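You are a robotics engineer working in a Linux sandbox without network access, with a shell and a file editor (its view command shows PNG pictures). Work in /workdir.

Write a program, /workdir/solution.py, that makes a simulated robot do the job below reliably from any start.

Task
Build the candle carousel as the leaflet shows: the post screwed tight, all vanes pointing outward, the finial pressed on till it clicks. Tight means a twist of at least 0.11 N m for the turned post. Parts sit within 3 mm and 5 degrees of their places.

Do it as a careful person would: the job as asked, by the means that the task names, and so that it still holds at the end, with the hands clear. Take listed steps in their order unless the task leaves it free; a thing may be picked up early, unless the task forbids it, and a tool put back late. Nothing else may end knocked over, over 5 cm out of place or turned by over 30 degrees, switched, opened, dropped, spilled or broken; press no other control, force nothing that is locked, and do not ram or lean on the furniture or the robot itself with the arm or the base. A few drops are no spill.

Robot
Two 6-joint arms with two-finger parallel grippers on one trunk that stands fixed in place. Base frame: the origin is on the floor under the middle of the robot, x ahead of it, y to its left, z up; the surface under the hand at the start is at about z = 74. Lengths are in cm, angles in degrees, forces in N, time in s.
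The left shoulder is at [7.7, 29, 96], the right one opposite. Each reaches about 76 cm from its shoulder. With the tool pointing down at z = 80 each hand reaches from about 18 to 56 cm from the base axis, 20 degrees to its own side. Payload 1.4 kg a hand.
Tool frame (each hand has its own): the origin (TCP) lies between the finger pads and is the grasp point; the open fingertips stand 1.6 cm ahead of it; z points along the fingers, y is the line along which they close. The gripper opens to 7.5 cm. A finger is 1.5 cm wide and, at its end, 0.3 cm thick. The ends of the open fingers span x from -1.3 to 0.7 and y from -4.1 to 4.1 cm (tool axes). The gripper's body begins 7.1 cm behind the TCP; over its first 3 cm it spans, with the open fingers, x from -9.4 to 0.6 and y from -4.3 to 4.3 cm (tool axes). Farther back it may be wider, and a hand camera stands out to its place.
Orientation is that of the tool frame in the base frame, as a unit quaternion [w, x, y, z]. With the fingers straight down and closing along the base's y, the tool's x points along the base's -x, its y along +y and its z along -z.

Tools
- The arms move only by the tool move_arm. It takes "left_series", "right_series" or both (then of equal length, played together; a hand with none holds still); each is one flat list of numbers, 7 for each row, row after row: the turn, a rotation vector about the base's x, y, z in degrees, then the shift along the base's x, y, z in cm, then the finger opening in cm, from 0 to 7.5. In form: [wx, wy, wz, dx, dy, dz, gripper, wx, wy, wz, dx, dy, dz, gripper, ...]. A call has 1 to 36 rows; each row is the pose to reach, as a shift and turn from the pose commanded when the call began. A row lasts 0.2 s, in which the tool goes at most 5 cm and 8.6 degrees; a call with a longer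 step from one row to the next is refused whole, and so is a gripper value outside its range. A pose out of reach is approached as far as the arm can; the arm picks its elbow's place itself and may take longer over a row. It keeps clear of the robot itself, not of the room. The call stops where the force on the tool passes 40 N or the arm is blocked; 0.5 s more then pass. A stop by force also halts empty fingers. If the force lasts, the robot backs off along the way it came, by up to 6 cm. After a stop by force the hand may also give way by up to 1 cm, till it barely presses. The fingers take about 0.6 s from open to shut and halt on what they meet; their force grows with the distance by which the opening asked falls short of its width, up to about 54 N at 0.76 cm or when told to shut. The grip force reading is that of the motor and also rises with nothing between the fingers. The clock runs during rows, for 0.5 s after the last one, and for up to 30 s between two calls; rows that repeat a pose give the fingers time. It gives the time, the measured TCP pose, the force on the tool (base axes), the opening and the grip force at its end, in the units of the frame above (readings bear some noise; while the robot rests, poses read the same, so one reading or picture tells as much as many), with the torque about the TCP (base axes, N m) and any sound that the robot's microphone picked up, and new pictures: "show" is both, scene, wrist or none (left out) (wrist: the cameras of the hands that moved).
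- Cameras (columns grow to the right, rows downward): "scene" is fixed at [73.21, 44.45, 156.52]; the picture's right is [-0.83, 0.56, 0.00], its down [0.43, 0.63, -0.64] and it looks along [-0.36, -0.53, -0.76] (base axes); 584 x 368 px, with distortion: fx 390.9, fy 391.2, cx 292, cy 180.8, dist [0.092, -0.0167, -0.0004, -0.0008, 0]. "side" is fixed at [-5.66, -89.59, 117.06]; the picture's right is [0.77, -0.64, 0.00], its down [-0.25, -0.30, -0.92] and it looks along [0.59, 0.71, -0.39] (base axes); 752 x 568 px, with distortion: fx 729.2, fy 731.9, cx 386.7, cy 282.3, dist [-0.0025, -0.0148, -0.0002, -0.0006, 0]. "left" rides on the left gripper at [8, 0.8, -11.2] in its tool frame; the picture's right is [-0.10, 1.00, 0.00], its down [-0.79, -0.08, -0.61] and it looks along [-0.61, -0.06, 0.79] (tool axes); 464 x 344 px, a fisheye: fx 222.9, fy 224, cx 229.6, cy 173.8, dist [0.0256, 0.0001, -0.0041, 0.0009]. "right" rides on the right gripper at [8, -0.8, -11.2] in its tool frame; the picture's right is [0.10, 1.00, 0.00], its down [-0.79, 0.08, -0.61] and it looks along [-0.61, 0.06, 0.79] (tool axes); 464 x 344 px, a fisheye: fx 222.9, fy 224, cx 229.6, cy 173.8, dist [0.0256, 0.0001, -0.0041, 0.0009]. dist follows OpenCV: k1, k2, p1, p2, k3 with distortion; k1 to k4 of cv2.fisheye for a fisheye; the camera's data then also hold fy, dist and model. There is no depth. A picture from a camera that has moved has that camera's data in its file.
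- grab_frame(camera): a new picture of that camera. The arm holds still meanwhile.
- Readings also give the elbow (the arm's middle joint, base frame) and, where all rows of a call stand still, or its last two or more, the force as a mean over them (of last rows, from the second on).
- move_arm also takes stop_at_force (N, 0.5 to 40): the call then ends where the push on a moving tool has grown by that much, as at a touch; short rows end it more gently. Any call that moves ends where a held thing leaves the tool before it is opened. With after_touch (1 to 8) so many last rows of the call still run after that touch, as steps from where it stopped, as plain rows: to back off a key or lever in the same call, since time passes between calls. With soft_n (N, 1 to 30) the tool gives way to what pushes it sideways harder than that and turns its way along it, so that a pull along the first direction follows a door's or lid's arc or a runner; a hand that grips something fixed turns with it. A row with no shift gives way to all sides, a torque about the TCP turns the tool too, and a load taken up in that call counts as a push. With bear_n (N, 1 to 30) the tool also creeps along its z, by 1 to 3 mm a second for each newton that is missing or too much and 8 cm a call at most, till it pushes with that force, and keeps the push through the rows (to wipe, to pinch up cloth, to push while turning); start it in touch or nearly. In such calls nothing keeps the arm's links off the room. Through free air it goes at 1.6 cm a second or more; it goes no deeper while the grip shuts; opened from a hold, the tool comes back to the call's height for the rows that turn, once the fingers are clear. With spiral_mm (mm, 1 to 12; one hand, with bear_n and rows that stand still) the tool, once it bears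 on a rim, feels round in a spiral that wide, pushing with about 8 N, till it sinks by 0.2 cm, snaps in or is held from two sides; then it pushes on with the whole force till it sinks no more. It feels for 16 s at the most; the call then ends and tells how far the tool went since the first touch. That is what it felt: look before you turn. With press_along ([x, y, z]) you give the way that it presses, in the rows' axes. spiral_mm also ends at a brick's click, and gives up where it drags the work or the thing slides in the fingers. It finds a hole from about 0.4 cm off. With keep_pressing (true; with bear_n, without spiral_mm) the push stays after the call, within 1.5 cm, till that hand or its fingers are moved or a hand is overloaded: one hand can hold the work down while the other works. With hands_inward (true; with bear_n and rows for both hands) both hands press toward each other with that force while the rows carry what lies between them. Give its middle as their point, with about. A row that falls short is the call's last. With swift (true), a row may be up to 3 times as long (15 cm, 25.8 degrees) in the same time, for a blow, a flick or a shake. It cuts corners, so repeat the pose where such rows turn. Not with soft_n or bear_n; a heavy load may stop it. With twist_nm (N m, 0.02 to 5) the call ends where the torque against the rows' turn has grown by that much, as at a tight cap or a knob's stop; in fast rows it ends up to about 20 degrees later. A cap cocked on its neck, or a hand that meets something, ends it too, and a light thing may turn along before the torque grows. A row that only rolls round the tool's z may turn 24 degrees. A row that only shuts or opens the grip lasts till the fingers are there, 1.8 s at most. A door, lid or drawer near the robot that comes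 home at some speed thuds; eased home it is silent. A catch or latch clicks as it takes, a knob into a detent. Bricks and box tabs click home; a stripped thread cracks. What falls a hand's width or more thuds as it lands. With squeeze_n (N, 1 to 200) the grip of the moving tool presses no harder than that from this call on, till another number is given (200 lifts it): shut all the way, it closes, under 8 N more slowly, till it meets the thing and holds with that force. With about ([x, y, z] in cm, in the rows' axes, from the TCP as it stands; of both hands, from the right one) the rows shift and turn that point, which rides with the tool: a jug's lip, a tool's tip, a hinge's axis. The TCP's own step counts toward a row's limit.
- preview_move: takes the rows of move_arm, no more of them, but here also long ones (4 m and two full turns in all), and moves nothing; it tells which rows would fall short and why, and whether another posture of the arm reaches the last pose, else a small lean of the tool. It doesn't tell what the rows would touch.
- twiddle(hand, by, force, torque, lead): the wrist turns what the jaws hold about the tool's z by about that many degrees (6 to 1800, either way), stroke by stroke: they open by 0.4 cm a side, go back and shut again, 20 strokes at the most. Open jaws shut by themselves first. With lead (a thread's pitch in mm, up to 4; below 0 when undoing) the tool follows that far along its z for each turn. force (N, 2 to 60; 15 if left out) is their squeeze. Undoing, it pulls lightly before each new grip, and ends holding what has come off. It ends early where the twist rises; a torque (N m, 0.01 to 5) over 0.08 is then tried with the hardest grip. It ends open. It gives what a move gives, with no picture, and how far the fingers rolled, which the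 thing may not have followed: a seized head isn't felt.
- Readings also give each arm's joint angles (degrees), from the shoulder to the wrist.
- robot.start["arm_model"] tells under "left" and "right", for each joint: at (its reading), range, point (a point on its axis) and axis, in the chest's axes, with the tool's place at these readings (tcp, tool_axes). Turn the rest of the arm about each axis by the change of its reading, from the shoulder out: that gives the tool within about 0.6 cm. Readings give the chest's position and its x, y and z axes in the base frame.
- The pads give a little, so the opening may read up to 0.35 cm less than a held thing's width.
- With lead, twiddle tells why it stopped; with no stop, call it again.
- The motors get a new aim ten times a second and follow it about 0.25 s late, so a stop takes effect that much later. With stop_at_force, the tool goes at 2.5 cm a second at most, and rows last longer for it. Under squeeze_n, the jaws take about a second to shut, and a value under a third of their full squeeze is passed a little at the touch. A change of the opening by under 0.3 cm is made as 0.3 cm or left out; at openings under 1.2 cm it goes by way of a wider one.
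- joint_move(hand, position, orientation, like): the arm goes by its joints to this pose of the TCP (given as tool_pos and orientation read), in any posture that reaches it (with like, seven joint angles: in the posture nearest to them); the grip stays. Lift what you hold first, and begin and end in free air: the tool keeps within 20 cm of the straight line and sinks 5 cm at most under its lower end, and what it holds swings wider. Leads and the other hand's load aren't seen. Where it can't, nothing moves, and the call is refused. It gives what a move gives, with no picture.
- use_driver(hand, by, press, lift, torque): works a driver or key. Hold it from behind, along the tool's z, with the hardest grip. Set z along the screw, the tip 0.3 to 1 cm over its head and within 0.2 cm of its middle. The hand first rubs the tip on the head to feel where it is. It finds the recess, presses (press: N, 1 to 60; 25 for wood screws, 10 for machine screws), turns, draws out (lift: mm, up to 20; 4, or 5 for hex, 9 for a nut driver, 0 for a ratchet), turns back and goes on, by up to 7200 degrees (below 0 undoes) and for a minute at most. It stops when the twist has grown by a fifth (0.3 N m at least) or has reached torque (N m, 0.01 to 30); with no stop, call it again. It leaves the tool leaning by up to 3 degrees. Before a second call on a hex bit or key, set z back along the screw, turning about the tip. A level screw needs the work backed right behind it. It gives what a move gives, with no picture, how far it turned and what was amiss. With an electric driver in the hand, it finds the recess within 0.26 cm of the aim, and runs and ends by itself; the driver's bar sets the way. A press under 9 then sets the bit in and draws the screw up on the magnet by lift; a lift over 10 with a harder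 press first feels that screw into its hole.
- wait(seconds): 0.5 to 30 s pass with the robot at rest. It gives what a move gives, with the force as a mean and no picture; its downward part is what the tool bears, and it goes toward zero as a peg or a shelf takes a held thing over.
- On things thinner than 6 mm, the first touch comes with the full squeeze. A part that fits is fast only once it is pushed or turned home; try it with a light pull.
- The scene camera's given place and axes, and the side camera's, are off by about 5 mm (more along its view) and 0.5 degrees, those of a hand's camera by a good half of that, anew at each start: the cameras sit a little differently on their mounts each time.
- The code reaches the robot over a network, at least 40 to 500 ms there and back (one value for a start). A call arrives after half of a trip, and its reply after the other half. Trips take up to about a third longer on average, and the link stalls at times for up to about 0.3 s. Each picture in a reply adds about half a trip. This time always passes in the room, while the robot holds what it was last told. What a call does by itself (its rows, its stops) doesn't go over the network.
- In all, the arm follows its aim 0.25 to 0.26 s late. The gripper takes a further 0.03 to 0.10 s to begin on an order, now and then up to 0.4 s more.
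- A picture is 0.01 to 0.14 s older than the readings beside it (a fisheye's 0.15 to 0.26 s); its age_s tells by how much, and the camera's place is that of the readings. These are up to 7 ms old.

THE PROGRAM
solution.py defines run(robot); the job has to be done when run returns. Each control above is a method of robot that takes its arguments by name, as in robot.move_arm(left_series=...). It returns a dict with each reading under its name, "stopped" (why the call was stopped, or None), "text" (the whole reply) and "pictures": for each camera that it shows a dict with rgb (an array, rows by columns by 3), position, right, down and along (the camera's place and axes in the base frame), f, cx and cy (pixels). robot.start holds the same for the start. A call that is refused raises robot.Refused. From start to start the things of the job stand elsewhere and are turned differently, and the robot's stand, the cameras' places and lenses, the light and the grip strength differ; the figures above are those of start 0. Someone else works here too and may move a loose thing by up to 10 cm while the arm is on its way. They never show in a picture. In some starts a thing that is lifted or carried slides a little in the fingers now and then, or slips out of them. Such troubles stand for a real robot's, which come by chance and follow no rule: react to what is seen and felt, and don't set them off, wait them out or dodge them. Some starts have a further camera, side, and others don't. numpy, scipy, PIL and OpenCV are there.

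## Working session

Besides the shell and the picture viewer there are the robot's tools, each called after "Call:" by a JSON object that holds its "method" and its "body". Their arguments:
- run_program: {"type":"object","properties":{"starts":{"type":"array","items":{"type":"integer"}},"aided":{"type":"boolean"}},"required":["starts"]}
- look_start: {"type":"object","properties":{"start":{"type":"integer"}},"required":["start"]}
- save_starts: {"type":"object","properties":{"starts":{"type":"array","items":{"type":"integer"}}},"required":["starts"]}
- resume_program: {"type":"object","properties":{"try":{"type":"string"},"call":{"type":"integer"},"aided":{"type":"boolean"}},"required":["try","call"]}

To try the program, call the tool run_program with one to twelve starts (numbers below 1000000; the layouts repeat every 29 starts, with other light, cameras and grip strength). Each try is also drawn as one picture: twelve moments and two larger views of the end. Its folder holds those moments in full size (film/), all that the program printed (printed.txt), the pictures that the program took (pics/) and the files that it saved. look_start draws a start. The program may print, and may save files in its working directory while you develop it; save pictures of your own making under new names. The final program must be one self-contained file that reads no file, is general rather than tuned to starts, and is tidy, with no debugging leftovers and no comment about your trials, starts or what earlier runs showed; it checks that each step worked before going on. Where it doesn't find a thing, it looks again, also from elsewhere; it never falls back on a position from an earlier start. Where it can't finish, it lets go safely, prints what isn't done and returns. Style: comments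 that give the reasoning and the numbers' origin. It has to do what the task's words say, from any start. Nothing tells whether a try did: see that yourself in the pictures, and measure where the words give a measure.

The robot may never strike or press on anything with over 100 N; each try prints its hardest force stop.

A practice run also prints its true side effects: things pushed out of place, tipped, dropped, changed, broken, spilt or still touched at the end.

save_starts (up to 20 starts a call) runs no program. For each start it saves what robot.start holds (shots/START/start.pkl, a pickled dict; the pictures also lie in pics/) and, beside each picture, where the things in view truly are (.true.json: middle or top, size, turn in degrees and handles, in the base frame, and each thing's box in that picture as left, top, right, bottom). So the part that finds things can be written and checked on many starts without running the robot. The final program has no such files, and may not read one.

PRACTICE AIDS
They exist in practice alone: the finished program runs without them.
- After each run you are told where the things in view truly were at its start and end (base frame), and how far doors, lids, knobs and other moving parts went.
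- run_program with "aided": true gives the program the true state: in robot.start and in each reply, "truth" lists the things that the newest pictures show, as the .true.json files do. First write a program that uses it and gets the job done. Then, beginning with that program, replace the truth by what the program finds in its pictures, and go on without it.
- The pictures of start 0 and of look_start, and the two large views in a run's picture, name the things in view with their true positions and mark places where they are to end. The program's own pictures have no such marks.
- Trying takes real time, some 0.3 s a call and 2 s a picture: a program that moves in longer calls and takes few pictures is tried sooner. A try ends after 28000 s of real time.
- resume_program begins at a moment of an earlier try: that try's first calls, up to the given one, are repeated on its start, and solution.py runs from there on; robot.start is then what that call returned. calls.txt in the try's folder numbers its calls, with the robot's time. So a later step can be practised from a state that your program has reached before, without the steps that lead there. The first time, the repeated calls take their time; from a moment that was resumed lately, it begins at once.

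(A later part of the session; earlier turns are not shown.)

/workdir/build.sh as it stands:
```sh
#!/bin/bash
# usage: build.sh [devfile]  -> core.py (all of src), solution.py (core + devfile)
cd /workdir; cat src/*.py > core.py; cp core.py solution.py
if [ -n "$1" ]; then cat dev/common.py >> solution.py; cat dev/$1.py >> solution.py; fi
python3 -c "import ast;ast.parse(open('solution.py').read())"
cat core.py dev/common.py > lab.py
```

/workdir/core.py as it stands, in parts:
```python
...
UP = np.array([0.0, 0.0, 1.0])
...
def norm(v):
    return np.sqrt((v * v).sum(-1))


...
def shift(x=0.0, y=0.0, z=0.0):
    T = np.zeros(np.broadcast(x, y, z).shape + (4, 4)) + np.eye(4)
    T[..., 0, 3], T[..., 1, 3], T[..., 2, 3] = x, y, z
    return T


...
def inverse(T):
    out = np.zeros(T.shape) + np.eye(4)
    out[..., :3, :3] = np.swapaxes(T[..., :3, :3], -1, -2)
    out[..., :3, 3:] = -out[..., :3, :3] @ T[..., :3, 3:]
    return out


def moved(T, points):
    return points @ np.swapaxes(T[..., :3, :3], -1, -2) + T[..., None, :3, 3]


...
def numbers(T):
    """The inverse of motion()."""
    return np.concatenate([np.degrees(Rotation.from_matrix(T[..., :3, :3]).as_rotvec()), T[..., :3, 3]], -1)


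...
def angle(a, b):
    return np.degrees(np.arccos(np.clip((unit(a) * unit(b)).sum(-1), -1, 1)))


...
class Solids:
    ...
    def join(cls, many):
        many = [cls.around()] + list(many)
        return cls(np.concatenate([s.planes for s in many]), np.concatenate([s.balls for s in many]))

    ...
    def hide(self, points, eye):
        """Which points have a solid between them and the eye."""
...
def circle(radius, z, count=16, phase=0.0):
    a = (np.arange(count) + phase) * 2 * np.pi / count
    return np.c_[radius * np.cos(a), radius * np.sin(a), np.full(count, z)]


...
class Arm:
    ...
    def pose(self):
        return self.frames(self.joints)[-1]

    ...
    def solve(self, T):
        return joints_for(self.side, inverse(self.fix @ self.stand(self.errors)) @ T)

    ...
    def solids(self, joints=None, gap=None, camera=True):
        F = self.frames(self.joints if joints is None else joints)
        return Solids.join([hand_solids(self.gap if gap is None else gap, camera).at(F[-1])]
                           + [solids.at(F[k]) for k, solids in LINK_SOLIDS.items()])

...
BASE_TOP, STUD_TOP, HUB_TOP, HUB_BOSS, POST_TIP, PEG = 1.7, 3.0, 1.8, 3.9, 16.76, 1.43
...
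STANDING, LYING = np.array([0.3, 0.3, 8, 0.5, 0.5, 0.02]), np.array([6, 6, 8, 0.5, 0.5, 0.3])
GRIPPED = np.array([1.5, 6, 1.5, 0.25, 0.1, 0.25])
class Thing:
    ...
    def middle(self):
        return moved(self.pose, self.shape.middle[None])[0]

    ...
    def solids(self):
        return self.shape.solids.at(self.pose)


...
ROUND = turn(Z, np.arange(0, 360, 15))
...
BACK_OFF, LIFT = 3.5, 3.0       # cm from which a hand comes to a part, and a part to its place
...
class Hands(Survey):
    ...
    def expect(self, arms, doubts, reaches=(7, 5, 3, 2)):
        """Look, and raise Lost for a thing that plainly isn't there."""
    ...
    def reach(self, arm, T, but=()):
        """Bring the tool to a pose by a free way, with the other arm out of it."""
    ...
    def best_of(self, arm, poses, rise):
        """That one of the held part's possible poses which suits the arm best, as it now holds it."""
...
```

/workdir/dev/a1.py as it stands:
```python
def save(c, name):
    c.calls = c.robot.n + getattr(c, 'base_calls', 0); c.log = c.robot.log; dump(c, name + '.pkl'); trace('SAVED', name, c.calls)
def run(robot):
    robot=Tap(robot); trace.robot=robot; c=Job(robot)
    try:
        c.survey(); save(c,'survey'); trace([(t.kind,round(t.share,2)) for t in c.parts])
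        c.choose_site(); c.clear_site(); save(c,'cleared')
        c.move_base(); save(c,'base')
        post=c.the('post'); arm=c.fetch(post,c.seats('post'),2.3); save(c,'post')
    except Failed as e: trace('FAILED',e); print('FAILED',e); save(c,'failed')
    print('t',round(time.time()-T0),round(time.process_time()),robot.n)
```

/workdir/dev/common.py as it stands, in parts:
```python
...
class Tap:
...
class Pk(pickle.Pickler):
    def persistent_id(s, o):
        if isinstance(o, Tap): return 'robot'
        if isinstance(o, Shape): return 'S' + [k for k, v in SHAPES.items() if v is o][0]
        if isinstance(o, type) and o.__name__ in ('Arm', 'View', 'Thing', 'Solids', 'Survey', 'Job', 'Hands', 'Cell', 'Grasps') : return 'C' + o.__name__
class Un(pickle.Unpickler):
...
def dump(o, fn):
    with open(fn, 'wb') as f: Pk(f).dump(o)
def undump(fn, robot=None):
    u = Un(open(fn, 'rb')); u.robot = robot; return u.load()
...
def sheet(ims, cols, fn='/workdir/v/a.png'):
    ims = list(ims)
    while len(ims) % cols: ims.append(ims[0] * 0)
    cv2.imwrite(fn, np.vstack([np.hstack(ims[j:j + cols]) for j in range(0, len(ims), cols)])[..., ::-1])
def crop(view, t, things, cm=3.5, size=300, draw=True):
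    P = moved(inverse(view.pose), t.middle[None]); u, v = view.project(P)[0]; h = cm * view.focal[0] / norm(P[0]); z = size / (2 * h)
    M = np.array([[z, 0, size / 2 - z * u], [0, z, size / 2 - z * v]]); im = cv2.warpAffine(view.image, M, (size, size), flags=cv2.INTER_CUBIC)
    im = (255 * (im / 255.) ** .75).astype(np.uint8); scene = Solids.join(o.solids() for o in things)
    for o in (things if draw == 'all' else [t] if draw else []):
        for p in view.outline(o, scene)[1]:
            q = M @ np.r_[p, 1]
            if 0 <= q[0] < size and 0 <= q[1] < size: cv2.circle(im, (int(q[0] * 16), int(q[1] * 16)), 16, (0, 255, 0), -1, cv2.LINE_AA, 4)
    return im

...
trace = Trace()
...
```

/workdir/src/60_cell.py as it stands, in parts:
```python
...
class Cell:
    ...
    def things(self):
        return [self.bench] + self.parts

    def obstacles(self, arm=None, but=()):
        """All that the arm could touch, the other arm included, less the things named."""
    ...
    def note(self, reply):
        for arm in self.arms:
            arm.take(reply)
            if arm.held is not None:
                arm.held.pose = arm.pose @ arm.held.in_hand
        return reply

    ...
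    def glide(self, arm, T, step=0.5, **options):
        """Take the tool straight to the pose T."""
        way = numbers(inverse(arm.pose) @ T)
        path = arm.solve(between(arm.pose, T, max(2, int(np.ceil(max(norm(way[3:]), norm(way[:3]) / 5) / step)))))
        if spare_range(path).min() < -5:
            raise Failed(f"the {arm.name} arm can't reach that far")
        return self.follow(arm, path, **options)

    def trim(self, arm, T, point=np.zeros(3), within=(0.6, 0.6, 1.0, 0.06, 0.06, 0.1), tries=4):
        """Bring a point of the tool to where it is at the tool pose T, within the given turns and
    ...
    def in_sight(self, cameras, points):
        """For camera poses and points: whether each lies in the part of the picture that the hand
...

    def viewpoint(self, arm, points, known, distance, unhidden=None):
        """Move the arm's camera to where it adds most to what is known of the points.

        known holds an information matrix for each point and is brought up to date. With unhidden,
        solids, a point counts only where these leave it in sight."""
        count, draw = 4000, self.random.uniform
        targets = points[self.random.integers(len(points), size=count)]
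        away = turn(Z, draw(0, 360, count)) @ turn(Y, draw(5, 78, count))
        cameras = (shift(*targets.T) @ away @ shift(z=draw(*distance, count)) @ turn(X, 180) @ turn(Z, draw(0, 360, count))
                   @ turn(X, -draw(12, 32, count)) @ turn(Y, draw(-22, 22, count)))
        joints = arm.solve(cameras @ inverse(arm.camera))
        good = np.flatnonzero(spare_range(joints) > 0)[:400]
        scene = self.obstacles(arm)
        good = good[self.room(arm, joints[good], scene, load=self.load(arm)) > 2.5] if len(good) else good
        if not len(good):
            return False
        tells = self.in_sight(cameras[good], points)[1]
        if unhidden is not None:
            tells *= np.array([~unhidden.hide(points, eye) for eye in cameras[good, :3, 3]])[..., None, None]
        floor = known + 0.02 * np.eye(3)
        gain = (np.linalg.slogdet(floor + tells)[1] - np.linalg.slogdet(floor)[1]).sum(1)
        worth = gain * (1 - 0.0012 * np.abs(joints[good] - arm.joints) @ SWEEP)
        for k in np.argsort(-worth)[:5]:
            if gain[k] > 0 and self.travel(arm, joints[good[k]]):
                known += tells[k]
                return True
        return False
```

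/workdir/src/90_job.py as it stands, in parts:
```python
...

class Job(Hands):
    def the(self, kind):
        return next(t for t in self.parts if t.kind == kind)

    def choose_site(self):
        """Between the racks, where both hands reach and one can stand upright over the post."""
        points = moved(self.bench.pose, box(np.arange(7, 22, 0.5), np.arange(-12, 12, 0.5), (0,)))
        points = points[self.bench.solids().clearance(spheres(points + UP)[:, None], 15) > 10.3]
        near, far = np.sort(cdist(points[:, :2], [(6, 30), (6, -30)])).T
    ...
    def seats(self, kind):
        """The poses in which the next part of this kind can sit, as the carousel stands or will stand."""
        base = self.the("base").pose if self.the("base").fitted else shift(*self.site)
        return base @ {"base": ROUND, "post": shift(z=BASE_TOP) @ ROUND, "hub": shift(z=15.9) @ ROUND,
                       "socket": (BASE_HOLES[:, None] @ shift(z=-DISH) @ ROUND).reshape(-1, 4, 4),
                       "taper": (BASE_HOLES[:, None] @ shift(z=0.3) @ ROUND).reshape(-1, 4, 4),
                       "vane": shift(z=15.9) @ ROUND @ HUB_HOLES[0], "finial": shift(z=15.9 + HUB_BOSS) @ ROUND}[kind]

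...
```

View /workdir/runs/014_start0/film.png

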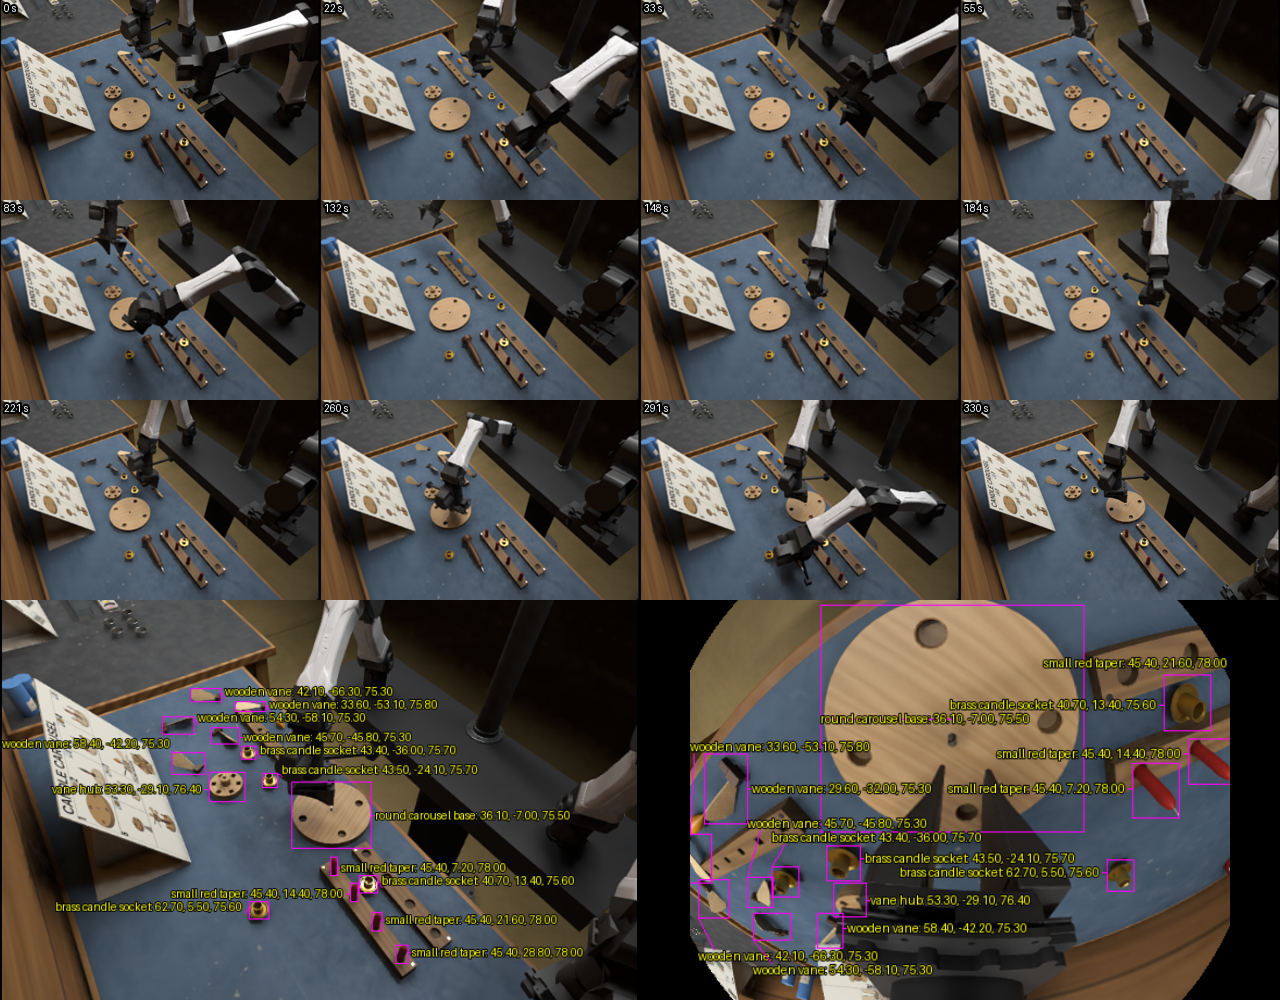

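```bash
cd /workdir
python3 - <<'E'
s=open('src/60_cell.py').read()
s=s.replace("""    def viewpoint(self, arm, points, known, distance, unhidden=None):""","""    def viewpoint(self, arm, points, known, distance, unhidden=None, shun=()):""")
s=s.replace("""        solids, a point counts only where these leave it in sight.\"\"\"""","""        solids, a point counts only where these leave it in sight. The solids in shun are kept clear of.\"\"\"""")
s=s.replace("""        scene = self.obstacles(arm)
        good = good[""","""        scene = Solids.join([self.obstacles(arm), *shun])
        good = good[""")
open('src/60_cell.py','w').write(s)
s=open('dev/common.py').read()
s+='''
def save(c, name):
    c.calls = c.robot.n; c.log = c.robot.log; dump(c, name + '.pkl'); trace('SAVED', name, c.calls)
def resume(robot, fn):
    robot = Tap(robot); trace.robot = robot; c = undump('/workdir/runs/' + fn + '.pkl', robot); robot.n = c.calls; c.note(robot.start); return c
def said(r, *skip):
    known = ('time', 'left_', 'right_', 'chest', 'left joints', 'right joints', 'stops so far')
    return ' | '.join(l for l in r['text'].split('\\n') if not l.startswith(known) and 'truth' not in l[:8])[:400]
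SHOTS = []
def shot(c, t, cm=3.0, point=None):
    for v in c.views: SHOTS.append(crop(v, t, c.things(), cm, 260, 'all', point))
    sheet(SHOTS[-24:], 6, 'shots.png')
'''
s=s.replace("def crop(view, t, things, cm=3.5, size=300, draw=True):\n    P = moved(inverse(view.pose), t.middle[None])","def crop(view, t, things, cm=3.5, size=300, draw=True, point=None):\n    P = moved(inverse(view.pose), (t.middle if point is None else point)[None])")
open('dev/common.py','w').write(s)
E
cat > src/85_fit.py <<'E'


# ---------------------------------------------------------------------------------------------
# Fitting: one hand brings a part over its seat while both cameras watch the gap.
# ---------------------------------------------------------------------------------------------

class Fitter(Hands):
    def watch(self, arm, point, tools):
        """Put the other hand's camera where it best sees round a point, clear of this arm at these tool poses."""
        other, ring = self.other(arm), point + np.vstack([circle(0.9, 0.1, 8), circle(0.9, 0.5, 8, 0.5)])
        swept = [arm.solids(joints, 4.5) for joints in arm.solve(tools) if np.isfinite(joints).all()]
        scene = Solids.join([t.solids() for t in self.things()] + [arm.solids()])
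        eye = arm.pose @ arm.camera
        known = self.in_sight(eye[None], ring)[1][0] * ~scene.hide(ring, eye[:3, 3])[:, None, None]
        other.fix = np.eye(4)
        return [arm, other] if self.viewpoint(other, ring, known, (12, 24), scene, swept) else [arm]

    def line_up(self, arm, eyes, host, seat, height, tip):
        """Hold the part at a height over its seat, its tip (a point of its own) on the seat's axis."""
        part = arm.held
        for attempt in range(4):
            self.expect(eyes, {part: GRIPPED / (2 if attempt == 0 else 4), host: host.doubt / (2 if attempt == 0 else 4)}, (5, 3, 2, 2))
            off = moved(inverse(host.pose @ seat) @ part.pose, tip[None])[0] - tip - height * UP
            trace("off", off, round(angle(part.pose[:3, 2], host.pose[:3, 2]), 1))
            shot(self, part, 3, moved(part.pose, tip[None])[0])
            if np.hypot(*off[:2]) < 0.06 and abs(off[2]) < 0.15 or attempt == 3:
                return off
            goal = host.pose @ seat @ shift(z=height) @ inverse(part.in_hand)
            if norm(off) > 0.5:
                self.glide(arm, goal, 0.3)
            trace("trim", self.trim(arm, goal, moved(part.in_hand, tip[None])[0], (1, 1, 1.5, 0.04, 0.04, 0.1), 3))

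    def present(self, arm, host, seats, entry, tip):
        """Bring the held part to just over where it enters its seat. Returns the seat and the hands that watch."""
        part = arm.held
        seat = seats[self.best_of(arm, host.pose @ seats, entry + 1.3)]
        tools = host.pose @ seat @ shift(z=[entry + 1.3, 0]) @ inverse(part.in_hand)
        self.reach(arm, tools[0])
        eyes = self.watch(arm, moved(host.pose @ seat, tip[None] + entry * UP)[0], np.vstack([tools[1:], tools[1:] @ shift(z=-BACK_OFF)]))
        self.line_up(arm, eyes, host, seat, entry + 0.3, tip)
        return seat, eyes
E
sed -i 's/class Job(Hands)/class Job(Fitter)/' src/90_job.py; sed -i "s/'Job', 'Hands'/'Job', 'Hands', 'Fitter'/" dev/common.py
cat > dev/a2.py <<'E'
def run(robot):
    c=resume(robot,'014_start0/post'); robot=c.robot
    try:
        arm=c.arms[0]; post=arm.held; base=c.the('base')
        seat,eyes=c.present(arm,base,shift(z=BASE_TOP)@ROUND,1.3,np.zeros(3)); c.tmp=(seat,eyes); save(c,'over')
        def state(tag,r):
            trace(tag,numbers(inverse(base.pose@seat)@post.pose),r['left_ft_force'],r['left_moment'],said(r))
        for h in (1.2,0.9,0.6,0.3):
            r=c.glide(arm,base.pose@seat@shift(z=h)@inverse(post.in_hand),0.15,learn=False); state(h,r)
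        c.expect(eyes,{post:GRIPPED/3,base:STANDING/3},(5,3,2,2)); state('seen',r); shot(c,post,3,post.pose[:3,3]); save(c,'on')
    except Failed as e: trace('FAILED',e); print('FAILED',e); save(c,'failed')
E
./build.sh a2
```

```text
(no output)
```

Call:
{"method": "resume_program", "body": {"try": "014_start0", "call": 150, "aided": true}}

```text
start 0: the program ran to its end; ended at 372 s after 27 calls; force stops 0; side effects: car post is still touched; picture: runs/015_start0/film.png
truly, at the start (base frame, cm): round carousel base middle [52.4, -12.8, 75.5], turned -4.0 degrees; brass candle socket middle [62.7, 5.5, 75.6], turned 167.0 degrees; small red taper middle [45.4, 28.8, 78.0], turned -90.0 degrees; brass candle socket middle [30.1, -2.5, 75.6], turned 57.0 degrees; small red taper middle [45.4, 21.6, 78.0], turned -90.0 degrees; brass candle socket middle [40.7, 13.4, 75.6], turned -101.0 degrees; small red taper middle [45.4, 14.4, 78.0], turned -90.0 degrees; brass candle socket middle [30.1, -10.2, 75.6], turned 79.0 degrees; small red taper middle [45.4, 7.2, 78.0], turned -90.0 degrees; vane hub middle [53.3, -29.1, 76.4], turned -92.0 degrees; wooden vane middle [34.6, -17.0, 75.3], turned 81.0 degrees; wooden vane middle [33.6, -53.1, 75.8], turned -33.0 degrees; wooden vane middle [45.7, -45.8, 75.3], turned 100.0 degrees; wooden vane middle [29.6, -32.0, 75.3], turned -76.0 degrees; wooden vane middle [58.4, -42.2, 75.3], turned -62.0 degrees; wooden vane middle [54.3, -58.1, 75.3], turned 164.0 degrees
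truly, at the end (base frame, cm): round carousel base middle [36.0, -7.1, 75.6], turned -150.0 degrees; brass candle socket middle [62.7, 5.5, 75.6], turned 167.0 degrees; small red taper middle [45.4, 28.8, 78.0], turned -90.0 degrees; brass candle socket middle [43.4, -36.0, 75.7], turned -146.0 degrees; small red taper middle [45.4, 21.6, 78.0], turned -90.0 degrees; brass candle socket middle [40.7, 13.4, 75.6], turned -101.0 degrees; small red taper middle [45.4, 14.4, 78.0], turned -90.0 degrees; brass candle socket middle [43.5, -24.1, 75.7], turned -55.0 degrees; small red taper middle [45.4, 7.2, 78.0], turned -90.0 degrees; vane hub middle [53.3, -29.1, 76.4], turned -92.0 degrees; wooden vane middle [42.1, -66.3, 75.3], turned -39.0 degrees; wooden vane middle [33.6, -53.1, 75.8], turned -33.0 degrees; wooden vane middle [45.7, -45.8, 75.3], turned 100.0 degrees; wooden vane middle [29.6, -32.0, 75.3], turned -76.0 degrees; wooden vane middle [58.4, -42.2, 75.3], turned -62.0 degrees; wooden vane middle [54.3, -58.1, 75.3], turned 164.0 degrees
```

```bash
cd /workdir && ls src dev runs && wc -l src/*.py dev/*.py && cat runs/015_start0/trace.txt
```

```text
dev:
a1.py
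a2.py
common.py
servo.py
survey.py

runs:
003_start12
004_start0
005_start0
005_start23
006_start0
006_start1
007_start0
008_start0
009_start0
010_start0
011_start0
012_start0
012_start1
013_start0
013_start1
013_start3
013_start4
013_start5
013_start8
014_start0
014_start1
015_start0

src:
10_geometry.py
20_kinematics.py
30_arm.py
40_shapes.py
50_vision.py
55_search.py
60_cell.py
70_survey.py
75_grasps.py
80_hands.py
85_fit.py
90_job.py
   190 src/10_geometry.py
   128 src/20_kinematics.py
   115 src/30_arm.py
   165 src/40_shapes.py
   255 src/50_vision.py
   214 src/55_search.py
   222 src/60_cell.py
   132 src/70_survey.py
    82 src/75_grasps.py
   217 src/80_hands.py
    41 src/85_fit.py
    38 src/90_job.py
    11 dev/a1.py
    11 dev/a2.py
    67 dev/common.py
    31 dev/servo.py
     7 dev/survey.py
  1926 total
[155 197s] look [('post', (0.67), ([-0.06, -0.15,  0.05])), ('base', (0.96), ([0.01, 0.04, 0.  ]))]
[155 197s] off [0.62 0.18 1.48] 0.3
[159 204s] trim 3.516081221514167
[161 206s] look [('post', (0.71), ([-0.04, -0.1 ,  0.09])), ('base', (0.96), ([-0.  , -0.01,  0.  ]))]
[161 206s] off [ 0.07  0.22 -0.14] 0.9
[164 210s] trim 6.175681363148877
[166 211s] look [('post', (0.69), ([-0.02,  0.01,  0.02])), ('base', (0.95), ([-0.  ,  0.01, -0.  ]))]
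[166 211s] off [-0.18 -0.21 -0.11] 0.1
[169 215s] trim 1.2479706730201408
[171 216s] look [('post', (0.7), ([-0.01,  0.05,  0.04])), ('base', (0.95), ([-0.,  0.,  0.]))]
[171 216s] off [ 0.03 -0.07  0.04] 0.4
[171 216s] SAVED over 171
[172 218s] 1.2 [-0.21  0.3   0.18 -0.13 -0.05  1.31] [-6.0, 7.3, 0.0] [0.02, 0.12, 0.04] 
[173 221s] 0.9 [-0.2   0.05 -0.32 -0.1  -0.11  1.02] [-0.2, -0.7, 3.3] [0.13, 0.02, 0.07] 
[174 223s] 0.6 [-0.18 -0.1  -0.    0.06 -0.11  0.6 ] [9.2, -8.2, 1.0] [0.13, 0.05, -0.08] 
[175 225s] 0.3 [-0.25 -0.15  0.35  0.18 -0.02  0.42] [-5.3, 6.6, 1.2] [-0.01, -0.26, -0.02] 
[177 227s] look [('post', (0.71), ([0.16, 0.  , 0.03])), ('base', (0.96), ([-0.03, -0.07,  0.  ]))]
[177 227s] seen [-0.2   0.06  0.18 -0.03 -0.04  0.45] [-5.3, 6.6, 1.2] [-0.01, -0.26, -0.02] 
[177 227s] SAVED on 177
```

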